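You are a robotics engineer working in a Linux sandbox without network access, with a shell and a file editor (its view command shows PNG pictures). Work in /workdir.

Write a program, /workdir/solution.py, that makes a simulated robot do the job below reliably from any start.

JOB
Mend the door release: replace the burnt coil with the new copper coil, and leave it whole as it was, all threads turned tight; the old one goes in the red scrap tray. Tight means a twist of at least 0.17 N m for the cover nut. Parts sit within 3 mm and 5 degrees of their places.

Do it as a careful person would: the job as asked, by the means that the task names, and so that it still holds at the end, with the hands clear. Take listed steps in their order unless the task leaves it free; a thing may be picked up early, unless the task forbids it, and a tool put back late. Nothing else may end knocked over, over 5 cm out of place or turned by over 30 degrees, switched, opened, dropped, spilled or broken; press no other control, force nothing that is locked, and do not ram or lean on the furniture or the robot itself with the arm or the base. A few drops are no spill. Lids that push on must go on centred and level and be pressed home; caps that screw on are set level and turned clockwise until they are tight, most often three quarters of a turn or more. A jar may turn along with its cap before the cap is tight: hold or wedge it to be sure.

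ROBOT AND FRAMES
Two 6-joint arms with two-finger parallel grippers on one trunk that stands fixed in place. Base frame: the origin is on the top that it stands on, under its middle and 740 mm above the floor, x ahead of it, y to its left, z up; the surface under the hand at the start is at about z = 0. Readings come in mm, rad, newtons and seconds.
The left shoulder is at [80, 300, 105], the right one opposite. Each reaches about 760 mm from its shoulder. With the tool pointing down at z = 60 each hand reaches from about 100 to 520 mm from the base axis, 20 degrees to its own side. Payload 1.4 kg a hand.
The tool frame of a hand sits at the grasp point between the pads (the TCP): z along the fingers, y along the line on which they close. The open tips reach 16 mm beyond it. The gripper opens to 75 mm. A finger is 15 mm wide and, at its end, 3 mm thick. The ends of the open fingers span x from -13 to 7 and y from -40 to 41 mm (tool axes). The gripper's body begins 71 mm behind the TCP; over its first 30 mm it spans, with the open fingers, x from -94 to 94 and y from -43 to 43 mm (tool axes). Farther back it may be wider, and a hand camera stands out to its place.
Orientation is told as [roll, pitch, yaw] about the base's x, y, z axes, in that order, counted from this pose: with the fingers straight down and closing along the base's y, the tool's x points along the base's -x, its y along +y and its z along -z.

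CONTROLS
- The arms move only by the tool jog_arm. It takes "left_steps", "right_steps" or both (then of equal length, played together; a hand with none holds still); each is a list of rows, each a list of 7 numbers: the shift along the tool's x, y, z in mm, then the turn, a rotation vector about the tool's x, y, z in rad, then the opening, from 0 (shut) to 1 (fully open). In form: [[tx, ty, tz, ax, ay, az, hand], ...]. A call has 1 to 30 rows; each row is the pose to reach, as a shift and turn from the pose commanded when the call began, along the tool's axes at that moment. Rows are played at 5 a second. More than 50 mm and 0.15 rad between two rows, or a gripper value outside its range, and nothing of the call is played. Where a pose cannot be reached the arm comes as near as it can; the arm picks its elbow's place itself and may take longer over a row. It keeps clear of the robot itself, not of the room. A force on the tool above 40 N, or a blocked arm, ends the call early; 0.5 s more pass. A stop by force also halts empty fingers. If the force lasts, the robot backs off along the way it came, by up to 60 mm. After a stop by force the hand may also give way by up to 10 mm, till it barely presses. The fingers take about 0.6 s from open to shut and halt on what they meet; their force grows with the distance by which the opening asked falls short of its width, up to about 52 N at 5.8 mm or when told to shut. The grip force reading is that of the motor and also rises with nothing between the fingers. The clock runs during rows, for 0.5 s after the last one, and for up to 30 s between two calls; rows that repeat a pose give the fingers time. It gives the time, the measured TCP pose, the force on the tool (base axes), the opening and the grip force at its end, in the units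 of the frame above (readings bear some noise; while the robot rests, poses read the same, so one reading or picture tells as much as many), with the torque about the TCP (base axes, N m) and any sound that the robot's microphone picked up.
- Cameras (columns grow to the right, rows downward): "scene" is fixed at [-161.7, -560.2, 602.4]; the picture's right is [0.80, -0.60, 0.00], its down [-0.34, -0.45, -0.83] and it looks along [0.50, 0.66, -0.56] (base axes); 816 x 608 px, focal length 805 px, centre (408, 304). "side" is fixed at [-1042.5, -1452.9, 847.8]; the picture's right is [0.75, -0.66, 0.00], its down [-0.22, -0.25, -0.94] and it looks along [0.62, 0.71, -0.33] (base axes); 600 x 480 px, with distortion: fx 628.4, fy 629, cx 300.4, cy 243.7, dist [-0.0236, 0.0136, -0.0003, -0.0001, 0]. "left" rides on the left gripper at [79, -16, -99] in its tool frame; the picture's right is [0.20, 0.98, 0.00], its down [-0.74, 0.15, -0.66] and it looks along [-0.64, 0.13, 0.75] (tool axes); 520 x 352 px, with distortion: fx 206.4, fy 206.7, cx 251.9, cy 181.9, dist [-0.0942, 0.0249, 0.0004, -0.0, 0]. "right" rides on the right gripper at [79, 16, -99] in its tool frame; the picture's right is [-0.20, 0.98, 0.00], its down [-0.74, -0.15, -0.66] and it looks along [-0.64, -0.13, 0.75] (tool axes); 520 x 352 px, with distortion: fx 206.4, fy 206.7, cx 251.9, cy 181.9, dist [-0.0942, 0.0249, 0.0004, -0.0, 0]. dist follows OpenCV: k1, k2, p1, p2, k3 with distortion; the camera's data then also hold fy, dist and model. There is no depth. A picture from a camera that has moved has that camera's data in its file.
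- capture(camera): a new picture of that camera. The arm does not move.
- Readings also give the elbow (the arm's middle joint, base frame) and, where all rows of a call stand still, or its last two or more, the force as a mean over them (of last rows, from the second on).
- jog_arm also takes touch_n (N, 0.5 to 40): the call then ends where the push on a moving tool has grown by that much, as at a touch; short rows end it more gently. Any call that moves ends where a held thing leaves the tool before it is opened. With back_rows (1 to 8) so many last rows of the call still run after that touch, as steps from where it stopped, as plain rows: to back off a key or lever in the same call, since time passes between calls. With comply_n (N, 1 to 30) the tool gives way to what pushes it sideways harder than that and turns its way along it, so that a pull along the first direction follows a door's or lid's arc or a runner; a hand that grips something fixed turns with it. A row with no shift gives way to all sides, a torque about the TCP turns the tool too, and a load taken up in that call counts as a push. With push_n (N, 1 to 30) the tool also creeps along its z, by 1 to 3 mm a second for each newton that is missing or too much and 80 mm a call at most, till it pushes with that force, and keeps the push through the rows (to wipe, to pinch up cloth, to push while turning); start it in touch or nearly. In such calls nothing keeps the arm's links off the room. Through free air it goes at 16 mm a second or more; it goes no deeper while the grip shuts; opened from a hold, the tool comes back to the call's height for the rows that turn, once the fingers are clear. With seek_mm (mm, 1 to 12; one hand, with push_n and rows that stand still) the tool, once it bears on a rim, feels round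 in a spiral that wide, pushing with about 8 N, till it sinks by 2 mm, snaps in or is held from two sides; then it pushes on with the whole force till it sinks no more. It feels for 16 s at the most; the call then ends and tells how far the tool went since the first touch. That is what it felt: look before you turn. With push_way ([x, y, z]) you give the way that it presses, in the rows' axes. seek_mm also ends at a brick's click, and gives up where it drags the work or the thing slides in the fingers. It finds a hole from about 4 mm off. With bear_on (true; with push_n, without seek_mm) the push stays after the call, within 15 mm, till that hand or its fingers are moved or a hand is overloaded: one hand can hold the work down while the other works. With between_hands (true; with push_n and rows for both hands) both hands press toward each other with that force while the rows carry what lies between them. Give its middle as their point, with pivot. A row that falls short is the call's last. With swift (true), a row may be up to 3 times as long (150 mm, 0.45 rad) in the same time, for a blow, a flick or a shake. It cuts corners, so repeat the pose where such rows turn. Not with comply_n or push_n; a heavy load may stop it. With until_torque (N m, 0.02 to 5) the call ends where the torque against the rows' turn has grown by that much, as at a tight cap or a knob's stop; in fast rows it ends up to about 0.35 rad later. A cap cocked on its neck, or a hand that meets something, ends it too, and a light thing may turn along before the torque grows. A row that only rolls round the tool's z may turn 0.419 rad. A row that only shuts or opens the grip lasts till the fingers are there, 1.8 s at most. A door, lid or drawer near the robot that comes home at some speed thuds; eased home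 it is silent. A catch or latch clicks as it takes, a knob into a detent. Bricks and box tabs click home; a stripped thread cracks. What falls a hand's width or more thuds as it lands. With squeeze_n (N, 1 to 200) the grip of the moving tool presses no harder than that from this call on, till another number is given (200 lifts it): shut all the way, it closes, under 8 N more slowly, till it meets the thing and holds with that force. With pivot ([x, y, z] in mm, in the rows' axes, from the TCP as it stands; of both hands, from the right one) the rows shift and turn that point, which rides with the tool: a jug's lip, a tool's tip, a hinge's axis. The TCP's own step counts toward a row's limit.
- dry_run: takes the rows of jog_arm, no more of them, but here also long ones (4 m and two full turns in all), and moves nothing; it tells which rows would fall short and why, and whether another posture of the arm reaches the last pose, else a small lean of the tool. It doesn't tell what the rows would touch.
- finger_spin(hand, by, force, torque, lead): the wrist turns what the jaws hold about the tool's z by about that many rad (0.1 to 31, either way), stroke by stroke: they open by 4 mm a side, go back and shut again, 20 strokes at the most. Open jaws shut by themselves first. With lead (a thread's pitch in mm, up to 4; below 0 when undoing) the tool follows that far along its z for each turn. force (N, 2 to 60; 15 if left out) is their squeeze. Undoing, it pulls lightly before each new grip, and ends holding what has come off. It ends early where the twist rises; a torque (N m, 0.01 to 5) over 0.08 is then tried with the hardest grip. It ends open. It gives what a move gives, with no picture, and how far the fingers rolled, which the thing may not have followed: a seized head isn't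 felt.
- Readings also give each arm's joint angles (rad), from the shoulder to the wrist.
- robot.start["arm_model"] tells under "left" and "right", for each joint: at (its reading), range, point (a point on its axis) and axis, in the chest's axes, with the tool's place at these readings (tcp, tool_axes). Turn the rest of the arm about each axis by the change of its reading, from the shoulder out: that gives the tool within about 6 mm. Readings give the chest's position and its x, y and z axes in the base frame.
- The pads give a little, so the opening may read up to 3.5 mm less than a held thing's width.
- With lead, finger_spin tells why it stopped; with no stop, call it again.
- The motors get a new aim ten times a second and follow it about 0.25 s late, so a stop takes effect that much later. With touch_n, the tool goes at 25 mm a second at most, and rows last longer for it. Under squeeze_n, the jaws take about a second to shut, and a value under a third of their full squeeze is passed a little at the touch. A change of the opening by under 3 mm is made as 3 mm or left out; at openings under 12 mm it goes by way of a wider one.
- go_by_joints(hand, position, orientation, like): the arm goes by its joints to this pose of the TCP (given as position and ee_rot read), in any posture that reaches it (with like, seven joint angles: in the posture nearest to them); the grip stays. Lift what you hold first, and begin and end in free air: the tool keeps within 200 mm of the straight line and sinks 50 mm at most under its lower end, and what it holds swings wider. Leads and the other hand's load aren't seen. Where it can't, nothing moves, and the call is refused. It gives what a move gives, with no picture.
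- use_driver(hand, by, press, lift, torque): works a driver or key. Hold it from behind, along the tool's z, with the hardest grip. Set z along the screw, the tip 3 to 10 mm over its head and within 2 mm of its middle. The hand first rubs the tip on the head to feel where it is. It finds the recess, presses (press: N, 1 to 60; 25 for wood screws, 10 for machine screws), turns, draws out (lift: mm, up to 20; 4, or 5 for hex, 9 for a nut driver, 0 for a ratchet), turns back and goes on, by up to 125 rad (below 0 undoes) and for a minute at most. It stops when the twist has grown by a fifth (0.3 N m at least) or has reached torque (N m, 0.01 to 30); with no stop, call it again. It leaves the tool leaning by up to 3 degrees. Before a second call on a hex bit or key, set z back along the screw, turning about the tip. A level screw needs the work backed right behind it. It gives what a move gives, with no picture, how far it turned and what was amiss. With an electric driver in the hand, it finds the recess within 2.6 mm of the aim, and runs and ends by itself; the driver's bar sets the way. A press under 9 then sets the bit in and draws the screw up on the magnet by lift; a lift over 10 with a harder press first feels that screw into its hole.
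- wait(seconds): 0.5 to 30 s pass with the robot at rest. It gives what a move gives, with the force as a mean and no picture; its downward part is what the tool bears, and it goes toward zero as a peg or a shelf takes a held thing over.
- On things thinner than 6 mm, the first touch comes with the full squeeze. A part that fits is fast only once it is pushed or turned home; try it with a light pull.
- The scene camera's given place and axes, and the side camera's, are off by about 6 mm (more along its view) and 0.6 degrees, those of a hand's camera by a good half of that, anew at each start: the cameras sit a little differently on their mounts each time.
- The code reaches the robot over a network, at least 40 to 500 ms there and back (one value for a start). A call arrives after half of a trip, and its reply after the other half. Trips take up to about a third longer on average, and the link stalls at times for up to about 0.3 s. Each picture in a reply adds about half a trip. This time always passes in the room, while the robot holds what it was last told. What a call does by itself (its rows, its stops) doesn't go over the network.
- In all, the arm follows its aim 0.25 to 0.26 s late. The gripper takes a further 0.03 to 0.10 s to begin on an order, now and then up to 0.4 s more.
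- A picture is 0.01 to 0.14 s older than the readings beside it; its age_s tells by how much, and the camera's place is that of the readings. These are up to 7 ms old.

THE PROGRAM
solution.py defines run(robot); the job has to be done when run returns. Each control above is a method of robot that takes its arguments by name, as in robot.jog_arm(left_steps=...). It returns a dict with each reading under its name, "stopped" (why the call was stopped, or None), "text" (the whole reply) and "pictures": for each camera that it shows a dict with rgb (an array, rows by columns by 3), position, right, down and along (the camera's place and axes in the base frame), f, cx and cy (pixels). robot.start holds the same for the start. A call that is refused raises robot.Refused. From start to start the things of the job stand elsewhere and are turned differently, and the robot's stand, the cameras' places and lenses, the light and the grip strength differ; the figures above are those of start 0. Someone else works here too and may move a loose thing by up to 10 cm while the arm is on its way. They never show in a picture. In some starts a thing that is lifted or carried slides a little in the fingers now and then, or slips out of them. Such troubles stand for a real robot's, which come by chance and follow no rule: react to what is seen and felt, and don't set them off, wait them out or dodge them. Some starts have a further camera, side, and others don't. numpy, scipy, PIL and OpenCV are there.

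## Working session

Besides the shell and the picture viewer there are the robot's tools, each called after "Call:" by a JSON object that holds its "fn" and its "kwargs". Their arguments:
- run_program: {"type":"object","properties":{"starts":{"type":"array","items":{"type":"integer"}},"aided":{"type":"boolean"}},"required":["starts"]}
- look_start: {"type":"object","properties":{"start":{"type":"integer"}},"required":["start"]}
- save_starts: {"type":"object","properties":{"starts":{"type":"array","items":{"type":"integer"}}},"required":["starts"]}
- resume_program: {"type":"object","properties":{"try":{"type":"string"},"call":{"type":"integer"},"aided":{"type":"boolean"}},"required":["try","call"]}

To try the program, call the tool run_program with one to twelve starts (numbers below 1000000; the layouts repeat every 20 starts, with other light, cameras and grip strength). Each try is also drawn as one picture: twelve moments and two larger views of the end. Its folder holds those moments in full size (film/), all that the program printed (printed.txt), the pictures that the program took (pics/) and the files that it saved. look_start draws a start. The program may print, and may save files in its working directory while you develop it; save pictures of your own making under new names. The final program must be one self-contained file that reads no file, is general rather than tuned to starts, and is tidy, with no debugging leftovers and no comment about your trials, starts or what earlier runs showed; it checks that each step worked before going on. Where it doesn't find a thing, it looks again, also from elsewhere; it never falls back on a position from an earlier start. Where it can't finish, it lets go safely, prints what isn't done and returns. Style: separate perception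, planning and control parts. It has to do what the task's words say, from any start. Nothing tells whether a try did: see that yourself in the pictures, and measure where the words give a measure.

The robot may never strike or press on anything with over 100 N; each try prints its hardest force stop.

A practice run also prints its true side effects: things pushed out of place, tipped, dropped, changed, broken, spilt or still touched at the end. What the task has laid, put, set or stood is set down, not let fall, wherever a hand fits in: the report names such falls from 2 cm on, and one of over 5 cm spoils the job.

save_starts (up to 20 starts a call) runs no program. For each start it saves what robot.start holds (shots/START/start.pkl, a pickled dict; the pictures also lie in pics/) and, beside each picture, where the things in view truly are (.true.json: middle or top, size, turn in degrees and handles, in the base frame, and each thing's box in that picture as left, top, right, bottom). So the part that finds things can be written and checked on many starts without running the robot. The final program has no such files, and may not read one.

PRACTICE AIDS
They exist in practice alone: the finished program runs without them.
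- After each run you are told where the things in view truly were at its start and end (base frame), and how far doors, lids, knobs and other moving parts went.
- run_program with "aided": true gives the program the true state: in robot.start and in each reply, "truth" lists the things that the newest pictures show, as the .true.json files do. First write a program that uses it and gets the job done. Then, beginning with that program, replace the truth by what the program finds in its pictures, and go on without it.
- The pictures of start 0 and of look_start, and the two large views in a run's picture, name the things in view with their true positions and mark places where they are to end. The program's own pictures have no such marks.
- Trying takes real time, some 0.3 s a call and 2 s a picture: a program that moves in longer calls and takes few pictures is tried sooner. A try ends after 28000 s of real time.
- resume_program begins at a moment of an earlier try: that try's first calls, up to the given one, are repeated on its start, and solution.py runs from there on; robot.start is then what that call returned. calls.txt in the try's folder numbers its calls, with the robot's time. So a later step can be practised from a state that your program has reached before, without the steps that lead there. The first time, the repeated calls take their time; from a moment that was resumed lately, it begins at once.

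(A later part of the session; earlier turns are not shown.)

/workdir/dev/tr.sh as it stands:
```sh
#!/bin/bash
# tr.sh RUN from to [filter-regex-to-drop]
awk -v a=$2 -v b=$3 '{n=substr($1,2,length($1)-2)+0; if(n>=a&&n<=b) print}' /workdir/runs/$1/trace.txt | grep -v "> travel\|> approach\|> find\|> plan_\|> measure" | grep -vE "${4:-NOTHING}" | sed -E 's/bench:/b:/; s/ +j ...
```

View /workdir/dev/a.png

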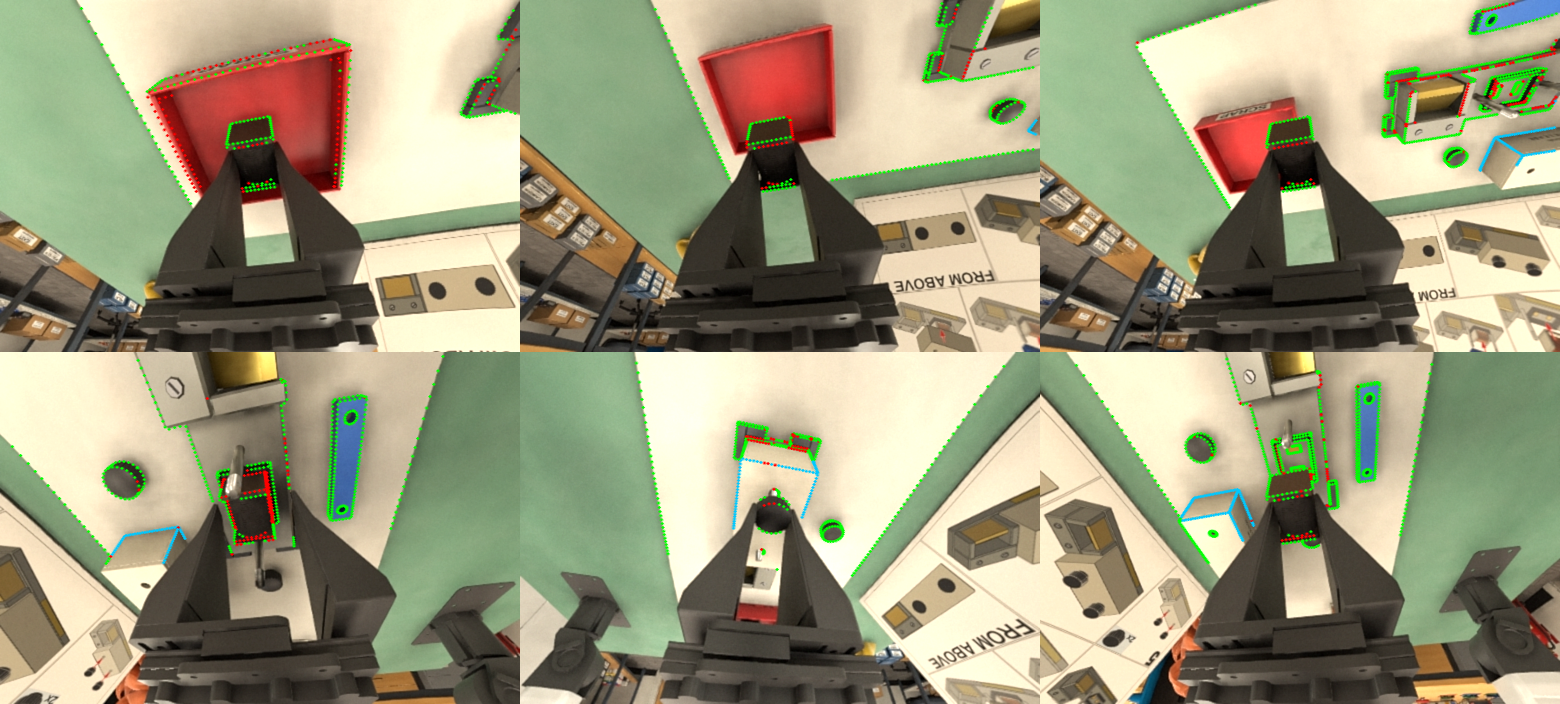

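```bash
cd /workdir; dev/tr.sh 022_start0 344 431 "track|jog_arm|settle|CHECK" | sed -E 's/ (nutA|nutB|tray|burnt):[0-9.]+\/[0-9]+(err\([^)]*\))?//g' | cut -c1-200; grep -c "approach" runs/022_start0/trace.txt
```

```text
[344] look (23.1 -275.6 69.0)(-0.2 1.1 0.1) jump (0.9 0.6 -0.9) b:0.81/87
[344] STEP 9 fit the new coil
[344] < plan_pick <0.49 left (0.0 0.0 28.0)(0.0 0.0 180.0)>
[344] > pick  coil left (0.0 0.0 28.0)(0.0 0.0 180.0)
[344] > rest  right
[347] look (-29.5 286.7 74.6)(-0.4 0.0 -6.3) jump (-0.8 -3.3 2.4) b:0.85/75 cover:0.62/6 coil:0.65/72
[349] look (-26.4 292.1 35.2)(0.0 0.5 -7.8) jump (-0.1 -0.6 -0.3) b:0.82/13 coil:0.62/77
[352] look (-27.2 291.9 47.0)(0.3 0.7 -7.7) jump (0.6 0.5 -0.8) b:0.83/18 coil:0.45/43HELD(0.0 -0.2 -27.6)(-0.2 0.5 -179.9)at(-27.5 291.9 19.4)(-0.5 -0.2 172.4)err(0.5 -0.2 0.4)
[352] > insert  left coil (0.0 0.0 20.0)(0.0 0.0 90.0)
[354] look (2.8 2.4 113.6)(-0.5 0.4 -90.0) jump (3.3 3.1 0.5) b:0.81/309 cover:0.96/89 bar:0.95/104 coil:0.70/45HELD(-0.1 -0.3 -27.7)(-0.1 0.5 -179.6)at(2.2 2.7 85.9)(0.4 0.1 90.3)err(0.3 0.7 0.9)
[356] look (-1.5 -0.8 55.1)(-0.8 0.7 -90.8) jump (-2.7 -0.2 -0.3) b:0.69/202 cover:0.93/53 bar:0.98/120 coil:0.81/57HELD(-0.1 -0.2 -27.6)(-0.4 0.6 -179.4)at(-2.1 -0.3 27.4)(0.4 -0.1 89.8)err(0.0 -0
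[358] look (0.4 -0.1 55.6)(-0.6 0.6 -90.7) jump (0.0 0.1 0.2) b:0.72/206 cover:0.93/53 bar:0.97/120 coil:0.81/58HELD(-0.3 -0.2 -27.6)(-0.4 0.6 -179.2)at(-0.1 0.5 28.1)(0.2 -0.0 90.1)err(-0.0 0.5 1.
[360] look (-0.6 -0.3 58.2)(-0.6 0.7 -90.7) jump (-0.4 -0.2 0.2) b:0.66/203 cover:0.93/52 bar:0.97/119 coil:0.83/61HELD(-0.3 -0.2 -27.5)(-0.6 0.6 -179.1)at(-1.1 0.4 30.7)(0.1 -0.1 90.2)err(-0.0 0.4
[362] look (0.2 -0.8 58.6)(-0.5 0.6 -90.9) jump (0.1 -0.0 -0.3) b:0.71/213 cover:0.93/52 bar:0.97/120 coil:0.80/59HELD(-0.4 -0.2 -27.5)(-0.6 0.6 -179.0)at(-0.3 -0.1 31.1)(-0.1 -0.0 90.1)err(-0.3 0.
[362] > press left 10.61
[364] look (1.0 -1.5 53.5)(-0.4 0.3 -90.9) jump (0.2 0.1 0.6) b:0.66/205 cover:0.93/53 bar:0.97/121 coil:0.74/41HELD(-0.3 -0.2 -27.5)(-0.6 0.6 -178.9)at(0.6 -1.0 26.0)(-0.2 0.3 90.2)err(-0.4 0.1 1.
[366] look (0.7 -1.6 58.6)(-0.6 0.3 -91.1) jump (0.1 0.0 -0.3) b:0.69/213 cover:0.93/52 bar:0.96/120 coil:0.69/54HELD(-0.4 -0.2 -27.4)(-0.6 0.6 -178.8)at(0.3 -1.1 31.1)(-0.0 0.3 90.1)err(0.3 -0.0 1
[368] look (-0.1 -1.1 57.8)(-0.5 0.7 -91.2) jump (-0.1 -0.1 -0.3) b:0.70/214 cover:0.93/52 bar:0.96/120 coil:0.82/58HELD(-0.4 -0.2 -27.4)(-0.6 0.6 -178.8)at(-0.5 -0.4 30.5)(-0.1 -0.1 90.1)err(-0.5 
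[368] > press left 9.96
[370] look (0.0 -1.1 49.6)(-0.4 0.5 -91.2) jump (0.1 0.1 0.3) b:0.72/202 cover:0.91/53 bar:0.97/121 coil:0.82/50HELD(-0.4 -0.1 -27.4)(-0.6 0.6 -178.8)at(-0.3 -0.4 22.2)(-0.2 0.1 90.1)err(-0.3 0.6 0
[370] > press left 7.18
[372] look (0.4 -1.1 48.1)(-0.4 0.5 -91.3) jump (-0.1 -0.0 0.3) b:0.70/200 cover:0.93/53 bar:0.97/122 coil:0.79/48HELD(-0.4 -0.1 -27.4)(-0.5 0.6 -178.8)at(0.1 -0.5 20.7)(-0.1 0.1 90.0)err(0.0 0.5 0
[375] look (1.3 -2.1 76.5)(-0.4 0.5 -91.2) jump (1.2 -0.9 -2.1) b:0.76/277 cover:0.96/79 bar:0.97/116 coil:0.69/89
[375] > check_seated  left coil 
[375] < measure <(-0.1 -0.1 21.6)(-0.5 -0.1 -89.7) 0.75>
[375] STEP 10 fit the retainer bar
[375] < plan_pick <0.14 left (0.0 0.0 18.5)(0.0 0.0 0.0)>
[375] > pick  bar left (0.0 0.0 18.5)(0.0 0.0 0.0)
[377] look (-65.9 -2.5 66.0)(-0.5 1.3 -89.6) jump (-0.2 1.8 -0.4) b:0.75/281 cover:0.94/47 bar:0.95/126 coil:0.51/72
[379] look (-65.0 -7.5 32.0)(0.7 -0.5 -90.5) jump (-0.6 -1.2 1.7) b:0.69/265 cover:0.86/21 bar:0.90/136 coil:0.54/82
[381] look (-64.9 -7.5 28.8)(0.3 0.1 -90.3) jump (-0.1 0.2 -0.0) b:0.72/263 cover:0.85/19 bar:0.86/137 coil:0.46/81
[383] look (-66.0 -5.9 27.6)(-0.1 -0.0 -90.2) jump (0.0 -0.1 -0.1) b:0.70/257 cover:0.83/20 bar:0.87/136 coil:0.51/80
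[386] look (-66.0 -5.9 38.1)(-0.4 0.7 -90.1) jump (0.4 -0.7 -2.5) b:0.71/276 cover:0.88/24 bar:0.90/79HELD(1.2 0.1 -20.2)(0.2 -0.3 0.2)at(-66.0 -6.8 17.9)(-0.2 0.3 -90.0)err(-0.0 0.2 -
[386] > insert  left bar (0.0 0.0 48.0)(0.0 0.0 -90.0)
[388] look (0.9 1.7 110.9)(-0.3 0.1 -90.0) jump (-1.0 -0.1 3.1) b:0.82/263 cover:0.97/89 bar:0.74/74HELD(1.0 0.0 -19.9)(0.1 -0.2 0.2)at(0.8 0.8 91.0)(-0.1 -0.1 -89.8)err(-0.2 -0.2 0.0) coil:0.72/49
[390] look (-0.6 5.3 92.9)(-0.7 1.5 -89.9) jump (-0.8 1.6 -1.2) b:0.76/230 cover:0.97/102 bar:0.80/71HELD(0.9 -0.0 -19.8)(0.0 -0.2 0.2)at(-0.8 4.8 73.1)(-0.6 1.3 -89.7)err(0.2 -0.3 0.1
[392] look (0.3 -0.6 91.7)(-0.5 0.3 -90.4) jump (-0.2 -0.2 -0.3) b:0.73/241 cover:0.96/83 bar:0.72/71HELD(0.8 -0.1 -19.7)(-0.0 -0.3 0.2)at(0.1 -1.3 72.0)(-0.5 0.0 -90.2)err(0.1 0.7 1.0) coil:0.79/4
[394] look (1.1 -0.3 93.3)(-0.1 0.3 -90.2) jump (0.4 0.2 0.1) b:0.77/243 cover:0.96/82 bar:0.72/71HELD(0.8 -0.1 -19.6)(-0.1 -0.2 0.2)at(1.0 -1.1 73.6)(-0.2 0.1 -90.0)err(0.0 -0.1 0.6) coil:0.71/47
[396] look (0.2 1.0 92.0)(0.1 0.6 -90.0) jump (-0.1 -0.1 -0.2) b:0.75/256 cover:0.96/89 bar:0.78/71HELD(0.8 -0.1 -19.6)(-0.1 -0.2 0.3)at(0.1 0.5 72.4)(-0.0 0.4 -89.8)err(0.1 0.4 0.4) coil:0.75/45
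[398] look (-0.3 0.5 94.5)(0.1 0.2 -90.3) jump (-0.1 0.1 -0.2) b:0.76/258 cover:0.96/87 bar:0.73/71HELD(0.7 -0.1 -19.5)(-0.2 -0.2 0.3)at(-0.4 -0.2 74.9)(-0.1 0.0 -90.0)err(-0.4 0.8 0.9) coil:0.73/4
[398] > press left 9.93
[400] look (-0.2 0.8 84.6)(0.0 0.2 -90.4) jump (0.1 -0.2 0.2) b:0.71/232 cover:0.96/85 bar:0.72/70HELD(0.8 -0.1 -19.5)(-0.2 -0.2 0.3)at(-0.4 0.2 65.1)(-0.2 0.0 -90.1)err(-0.3 0.2 1.1) coil:0.64/42
[400] > press left 22.12
[402] look (-0.2 1.1 68.3)(0.2 -0.1 -90.4) jump (0.1 0.1 0.2) b:0.73/243 cover:0.94/53 bar:0.76/55HELD(0.7 -0.1 -19.4)(-0.1 -0.2 0.4)at(-0.3 0.4 48.9)(0.1 -0.3 -90.0)err(-0.3 0.4 0.9)tilt1 coil:0.7
[405] look (0.3 0.5 88.2)(0.4 -0.2 -90.4) jump (1.3 -1.1 0.6) b:0.74/276 cover:0.96/82 bar:0.64/97 coil:0.69/63
[405] > check_seated  left bar 
[405] < measure <(-0.5 0.5 49.0)(0.3 0.3 -90.0) 0.77>
[405] STEP 11 fit the cover
[405] < plan_pick <0.17 left (0.0 0.0 32.0)(0.0 0.0 0.0)>
[405] > pick  cover left (0.0 0.0 32.0)(0.0 0.0 0.0)
[407] look (93.5 84.0 79.9)(-0.7 0.7 -89.6) jump (-1.2 0.9 1.3) b:0.80/140 cover:0.89/83 bar:0.73/21
[409] look (94.2 77.9 41.6)(0.3 -0.1 -90.1) jump (0.3 0.3 0.3) b:0.71/112 cover:0.92/66
[412] look (95.8 77.5 56.4)(0.3 -0.1 -89.9) jump (1.5 0.1 -3.0) b:0.75/167 cover:0.87/56HELD(-1.0 0.0 -34.1)(-0.2 0.2 0.2)at(96.0 78.4 22.4)(0.2 0.0 -89.7)err(-0.0 1.4 -0.6) bar:0.66/14 coil:0.40/3
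[412] > insert  left cover (0.0 0.0 20.0)(0.0 0.0 -90.0)
[414] look (0.7 -1.8 115.5)(-0.5 -0.2 -89.9) jump (-0.5 1.6 0.1) b:0.80/164 cover:0.83/63HELD(-1.1 -0.1 -34.0)(-0.4 0.2 0.1)at(0.3 -0.9 81.4)(-0.9 0.0 -89.8)err(0.7 0.1 0.5)tilt1
[416] look (-2.2 -3.0 82.0)(-0.2 -0.1 -90.4) jump (-1.8 -1.6 0.4) b:0.80/152 cover:0.84/60HELD(-1.1 -0.1 -33.9)(-0.5 0.3 0.1)at(-2.5 -1.9 48.0)(-0.7 0.2 -90.3)err(0.8 1.0 0.0)
[418] look (-0.5 -1.9 82.1)(0.3 -0.1 -90.2) jump (-0.0 -0.2 -0.4) b:0.78/153 cover:0.84/61HELD(-1.1 -0.2 -33.8)(-0.6 0.3 0.1)at(-0.6 -0.8 48.2)(-0.3 0.2 -90.1)err(0.5 0.2 0.3)
[420] look (-0.3 -0.2 82.2)(0.2 -0.2 -90.3) jump (0.2 -0.0 0.3) b:0.78/150 cover:0.84/61HELD(-1.2 -0.2 -33.8)(-0.6 0.3 0.1)at(-0.5 0.9 48.4)(-0.4 0.1 -90.1)err(0.7 0.8 0.4)
[422] look (0.5 -0.2 83.5)(0.6 -0.1 -90.0) jump (0.1 -0.0 -0.1) b:0.80/150 cover:0.82/62HELD(-1.2 -0.3 -33.8)(-0.7 0.2 0.2)at(0.6 0.9 49.7)(-0.1 0.1 -89.8)err(0.6 0.8 0.7)
[422] > press left 22.72
[424] look (0.7 -0.4 61.7)(0.7 -0.4 -90.0) jump (0.1 0.3 0.3) b:0.73/134 cover:0.80/52HELD(-1.1 -0.3 -33.7)(-0.7 0.2 0.2)at(0.8 0.5 28.0)(0.0 -0.2 -89.8)err(-0.2 0.6 1.0)tilt1
[424] > press left 12.97
[426] look (0.8 -0.5 55.0)(1.0 -0.7 -90.0) jump (-0.1 0.1 0.4) b:0.69/133 cover:0.79/52HELD(-1.2 -0.3 -33.7)(-0.7 0.2 0.3)at(1.0 0.2 21.3)(0.3 -0.4 -89.7)err(-0.1 0.4 0.3)tilt1
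[426] > press left 11.29
[428] look (0.6 -0.5 54.6)(1.5 -1.4 -90.0) jump (0.1 -0.1 0.9) b:0.68/134 cover:0.75/53HELD(-1.4 -0.3 -33.6)(-0.7 0.6 0.3)at(1.1 0.1 21.0)(0.8 -0.7 -89.7)err(-0.2 0.4 0.0)tilt1
[431] look (1.1 -1.3 95.7)(1.8 -1.6 -90.0) jump (0.9 -0.5 -1.7) b:0.79/161 cover:0.86/72
[431] > check_seated  left cover 
[431] < measure <(0.7 0.3 20.3)(-0.5 0.2 -89.7) 0.86>
[431] STEP 12 screw a cover nut on tight
[431] < plan_turning <left -2.88 1.22>
[431] > start_nut  left nutA -2.88
[431] < plan_pick <0.22 left (0.0 0.0 19.5)(0.0 0.0 -30.0)>
[431] > pick  nutA left (0.0 0.0 19.5)(0.0 0.0 -30.0)
86
```

```bash
cd /workdir; wc -l src/*; cat src/1_geometry.py src/2_things.py
```

```text
  111 src/1_geometry.py
  218 src/2_things.py
  461 src/3_perception.py
  242 src/4_planning.py
  148 src/5_control.py
  413 src/6_job.py
 1593 total
"""Mend the door release: take it apart, swap the burnt coil for the new one, put it together.

Lengths are in mm, angles in rad, and poses are 4 x 4 matrices in these frames:
  bench: on the table under the middle of the release's cover, z up, the latch housing at -y;
  part:  at the middle of a part's underside, z up, x along its length;
  hand:  at the grasp point, z up the fingers, x away from the camera, the jaws closing along y.

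The arms' readings are degrees off, so each hand is guided by its own camera: the edges of models
of the things are fitted to its pictures, which tells where the hand and the things truly are.
"""
import copy
import itertools

import cv2
import numpy as np


class Setback(Exception):
    """A step went wrong in a way that another attempt may mend."""


class Unfinished(Exception):
    """The job cannot go on."""


# ------------------------------------------------------------------------------------------------
# Geometry
# ------------------------------------------------------------------------------------------------

TOOL_SIGNS = np.array([-1.0, 1.0, -1.0])  # The tool's axes in the hand frame.


def rotation(vector):
    return cv2.Rodrigues(np.array(vector, float))[0]


def rotation_vector(axes):
    return cv2.Rodrigues(np.array(axes, float))[0].ravel()


def nearest_rotation(axes):
    u, _, v = np.linalg.svd(axes)
    return u @ v


def pose(position, axes):
    result = np.eye(4)
    result[:3, :3], result[:3, 3] = axes, position
    return result


def level(x=0.0, y=0.0, z=0.0, yaw=0.0):
    return pose([x, y, z], rotation([0, 0, yaw]))


def raised(frame, height):
    return level(z=height) @ frame


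def inverse(frame):
    return pose(-frame[:3, :3].T @ frame[:3, 3], frame[:3, :3].T)


def transform(frame, points):
    return np.asarray(points) @ frame[:3, :3].T + frame[:3, 3]


def twist(motion):
    """The pose given by a shift and a rotation vector."""
    return pose(motion[:3], rotation(motion[3:]))


def untwist(frame):
    return np.r_[frame[:3, 3], rotation_vector(frame[:3, :3])]


def adjoint(frame):
    """Carries a small twist from the axes of `frame` to those it is given in."""
    axes = frame[:3, :3]
    return np.block([[axes, np.cross(frame[:3, 3], axes.T).T], [np.zeros((3, 3)), axes]])


def heading(frame):
    return np.arctan2(frame[1, 0] - frame[0, 1], frame[0, 0] + frame[1, 1])


def tilt(frame):
    return np.arccos(np.clip(frame[2, 2], -1, 1))


def wrap(angle):
    return (angle + np.pi) % (2 * np.pi) - np.pi


def variance(*deviations):
    return np.diag(np.square(np.array(deviations, float)))


def matrix_root(covariance):
    values, vectors = np.linalg.eigh(covariance)
    return vectors * np.sqrt(np.maximum(values, 0))


def grid(xs, ys):
    return np.array(list(itertools.product(xs, ys)), float)


def spaced(low, high, step):
    return np.linspace(low, high, int(np.ceil((high - low) / step)) + 1)


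# ------------------------------------------------------------------------------------------------
# Models of the things
# ------------------------------------------------------------------------------------------------

GREEN, BOARD, CREAM, WHITE = (70, 115, 85), (200, 195, 180), (205, 196, 172), (215, 208, 195)
SLATE, STEEL, BLACK, BROWN = (62, 62, 70), (140, 140, 132), (52, 50, 50), (62, 42, 30)
GOLD, COPPER, BLUE, RED = (215, 160, 50), (170, 75, 28), (55, 95, 180), (160, 35, 35)

BOARD_TOP, BOARD_X, BOARD_Y = 8.0, (-115.0, 153.8), (-360.0, 339.2)
TRAY_FLOOR = 4.0
STUD_Y, STUD_TOP, PITCH = 32.0, 72.0, 1.0
LENGTHWISE = -np.pi / 2


class Solid:
    """A convex body between a lower and an upper outline, with points along its edges.

    `trust` weighs its edges in a fit; below zero, it also voids the edges that border on it.
    """

    def __init__(self, lower, upper, z0, z1, colour, frame=None, smooth=False, step=2.5, trust=1.0):
        frame = np.eye(4) if frame is None else frame
        count = len(lower)
        low = np.c_[np.array(lower, float), np.full(count, z0)]
        high = np.c_[np.array(upper, float), np.full(count, z1)]
        sides = np.cross(np.roll(low, -1, 0) - low, high - low)
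        sides /= np.linalg.norm(sides, axis=1)[:, None]
        self.normals = np.vstack([sides, [0, 0, 1], [0, 0, -1]]) @ frame[:3, :3].T
        self.offsets = np.r_[(sides * low).sum(1), z1, -z0] + self.normals @ frame[:3, 3]
        low, high = transform(frame, low), transform(frame, high)
        self.corners = np.vstack([low, high])
        self.middle = self.corners.mean(0)
        self.radius = np.linalg.norm(self.corners - self.middle, axis=1).max()
        self.colour, self.trust = np.array(colour, float), trust

        rows = []
        for i in range(count if trust > 0 else 0):
            following = (i + 1) % count
            for a, b, other_face, rounded in ((high[i], high[following], count, False),
                                              (low[i], low[following], count + 1, False),
                                              (low[i], high[i], (i - 1) % count, smooth)):
                length = np.linalg.norm(b - a)
                n = max(1, round(length / step))
                rows += [np.r_[a + (b - a) * (k + 0.5) / n, (b - a) / n, i, other_face, rounded]
                         for k in range(n)]
        rows = np.reshape(rows, (-1, 9))
        self.points, self.strides = rows[:, :3], rows[:, 3:6]
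        self.faces, self.rounded = rows[:, 6:8].astype(int), rows[:, 8] > 0

    def moved(self, frame):
        other = copy.copy(self)
        other.normals, other.strides = self.normals @ frame[:3, :3].T, self.strides @ frame[:3, :3].T
        other.offsets = self.offsets + other.normals @ frame[:3, 3]
        other.points, other.corners, other.middle = (
            transform(frame, points) for points in (self.points, self.corners, self.middle))
        return other

    def edges_facing(self, eye):
        front = (self.normals @ eye > self.offsets)[self.faces]
        return np.where(self.rounded, front[:, 0] ^ front[:, 1], front[:, 0] | front[:, 1])

    def hit(self, eye, rays):
        """The distance along each ray to the solid, and the face that it meets."""
        slope = rays @ self.normals.T
        reach = (self.offsets - self.normals @ eye) / np.where(slope == 0, 1e-12, slope)
        entering = np.where(slope < 0, reach, -np.inf)
        near, far = entering.max(1), np.where(slope >= 0, reach, np.inf).min(1)
        return np.where((near < far) & (near > 0), near, np.inf), entering.argmax(1)


def rectangle(xs, ys):
    (x0, x1), (y0, y1) = sorted(xs), sorted(ys)
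    return [[x0, y0], [x1, y0], [x1, y1], [x0, y1]]


def box(xs, ys, zs, colour, **options):
    return Solid(rectangle(xs, ys), rectangle(xs, ys), *zs, colour, **options)


def cylinder(x, y, radius, zs, colour, sides=24, **options):
    angles = np.arange(sides) * 2 * np.pi / sides
    radius *= 2 / (1 + np.cos(np.pi / sides))
    outline = np.c_[x + radius * np.cos(angles), y + radius * np.sin(angles)]
    return Solid(outline, outline, *zs, colour, smooth=True, **options)


def bench_solids():
    """The mat, the board, the jig and the release's body in it."""
    solids = [box((-175, 180), (-420, 400), (-5, 0), GREEN, trust=0),
              box(BOARD_X, BOARD_Y, (0, BOARD_TOP), BOARD, step=6, trust=0.7),
              box((-26.9, 26.9), (-115, 55.3), (8, 20), STEEL, trust=0.6),
              box((-26.8, 5.8), (-115.3, -107), (20, 47.4), STEEL, trust=0.6),
              box((-26.8, 5.8), (-63.8, -56.3), (20, 47.4), STEEL, trust=0.6),
              box((5.8, 26.9), (-115.3, -56.2), (20, 47), STEEL, trust=0.6),
              box((-25, 5.8), (-107, -63.8), (20, 44), GOLD, trust=-1)]
    for s in (-1, 1):
        solids += [box((27.3 * s, 35.6 * s), (-123.9, -94.1), (8, 15), SLATE),
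                   box((27.3 * s, 35.6 * s), (33.8, 63.8), (8, 15), SLATE),
                   box((11.2 * s, 27.3 * s), (-123.9, -115.5), (8, 15), SLATE),
                   box((11.2 * s, 27.3 * s), (55.5, 63.8), (8, 15), SLATE),
                   box((13.6 * s, 16.55 * s), (-21.55, 21.55), (20, 27), BLACK),
                   box((-13.6, 13.6), (18.6 * s, 21.55 * s), (20, 27), BLACK),
                   box((-6, 6), (7 * s, 13 * s), (20, 20.1), GOLD, step=1.5),
                   cylinder(0, STUD_Y * s, 3, (20, STUD_TOP), STEEL, sides=10, trust=-1)]
    return solids


def holes(radius, top):
    return [cylinder(s * STUD_Y, 0, radius, (top - 1, top + 0.02), (25, 25, 30), sides=16)
            for s in (-1, 1)]


def coil_solids(winding, flange):
    along_x = pose([0, 0, 14], rotation([0, np.pi / 2, 0]))
    return [cylinder(0, 0, 12.3, (-15, 15), winding, frame=along_x),
            box((-15, 15), (-13, 13), (0, 2), flange, trust=0.5),
            box((15, 18), (-13, 13), (0, 28), flange),
            box((-18, -15), (-13, 13), (0, 28), flange)]


def tray_solids():
    solids = [box((-50, 50), (-45, 45), (0, TRAY_FLOOR), RED, trust=0)]
    for s in (-1, 1):
        solids += [box((-55, 55), (45 * s, 50 * s), (0, 28), RED, step=4),
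                   box((50 * s, 55 * s), (-45, 45), (0, 28), RED, step=4)]
    return solids


# Sections of a finger from its tip up: height, extent along x, inner and outer face along y.
FINGER = np.array([[-16.0, -4.8, 5.4, 0.25, 2.32],
                   [-11.1, -6.3, 9.6, -0.05, 3.03],
                   [5.5, -5.5, 24.2, 0.38, 5.37],
                   [45.0, -7.2, 58.8, 2.71, 19.28]])


def gripper_solids(opening, swell=0.0, trust=1.0):
    solids = [box((-40, 94), (-90, 90), (66, 110), BLACK, trust=-1)]
    for s in (-1, 1):
        sections = [rectangle((x0 - swell, x1 + swell),
                              (s * (opening / 2 + inner - swell), s * (opening / 2 + outer + swell)))
                    for _, x0, x1, inner, outer in FINGER]
        for i, share in enumerate((1, 1, 0.5)):
            solids.append(Solid(sections[i], sections[i + 1], FINGER[i, 0] - swell,
                                FINGER[i + 1, 0], BLACK, step=1.5, trust=trust * share))
        solids.append(box((-10, 80), (s * (opening / 2 - 1), s * (opening / 2 + 30)), (40, 75),
                          BLACK, trust=-1))
    return solids


class Part:
    """A loose thing: its shape, how to handle it, and where it is believed to be.

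    `grip` is the height of the grasp point, `width` what the jaws read on it, and `catch` how far
    above its seat it stands when it misses the studs or the pocket. `pose` is in the bench frame,
    or in the hand frame while `holder` has it.
    """

    def __init__(self, name, solids, width=0.0, grip=0.0, squeeze=28, seat=None, catch=0.0,
                 hover=None, turns=(0.0,), is_round=False):
        self.name, self.solids, self.colour = name, solids, solids[0].colour
        self.width, self.grip, self.squeeze = width, grip, squeeze
        self.seat, self.catch, self.turns, self.is_round = seat, catch, turns, is_round
        self.hover = catch + 3.5 if hover is None else hover
        self.size = np.vstack([solid.corners for solid in solids]).max(0)
        self.radius = self.size[0] if is_round else np.hypot(*self.size[:2])
        self.pose, self.cov, self.drift = None, None, None
        self.place, self.holder = 'unknown', None

    def believe(self, place, frame, cov, drift, holder=None):
        """Sets where it is, how well that is known, and how much that loosens between looks."""
        self.place, self.pose, self.cov, self.drift, self.holder = place, frame, cov, drift, holder

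    def lay(self, frame, place='loose', doubt=1.5):
        turn = 0.0 if self.is_round else 1 / self.radius
        self.believe(place, level(*frame[:3, 3], heading(frame)),
                     variance(1, 1, 0, 0, 0, turn) * doubt ** 2, variance(1, 1, 0, 0, 0, turn) * 0.1)

    def mount(self, height=0.0):
        rise = 0.5 if self.is_round else 0.0
        self.believe('mounted', raised(self.seat, height), variance(0.4, 0.4, rise, 0, 0, 0.004),
                     variance(0.03, 0.03, rise, 0, 0, 0))


class World:
    """All the things of the job."""

    def __init__(self):
        def seat(height, y=0.0):
            return level(0, y, height, LENGTHWISE)

        def nut(y):
            solids = [cylinder(0, 0, 11.9, (5.8, 15), BLACK), cylinder(0, 0, 7.8, (0, 5.8), BLACK)]
            return Part('cover nut', solids, 22.5, 19.5, 200, seat(62, y), 10,
                        turns=(0.0, np.pi / 2, np.pi), is_round=True)

        def coil(name, winding, flange):
            return Part(name, coil_solids(winding, flange), 25.8, 28, seat=seat(20), catch=7.5,
                        turns=(0.0, np.pi))

        self.bench = bench_solids()
        self.nuts = [nut(STUD_Y), nut(-STUD_Y)]
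        self.cover = Part('cover', [box((-54, 54), (-27, 27), (0, 42), CREAM)] + holes(3.8, 42),
                          54, 32, seat=seat(20), catch=14, hover=31)
        self.bar = Part('retainer bar', [box((-41.2, 41.2), (-7.8, 7.8), (0, 9.1), BLUE)]
                        + holes(3.55, 9.1), 15.2, 18.5, seat=seat(48), catch=24)
        self.burnt = coil('burnt coil', (40, 36, 34), BROWN)
        self.coil = coil('new coil', COPPER, WHITE)
        self.tray = Part('scrap tray', tray_solids())
        self.parts = self.nuts + [self.cover, self.bar, self.burnt, self.coil, self.tray]
        for part in self.nuts + [self.cover, self.bar, self.burnt]:
            part.mount()

    def standing(self, *besides):
        """The parts whose place on the bench is known."""
        return [part for part in self.parts
                if part.place not in ('unknown', 'held') and part not in besides]
```

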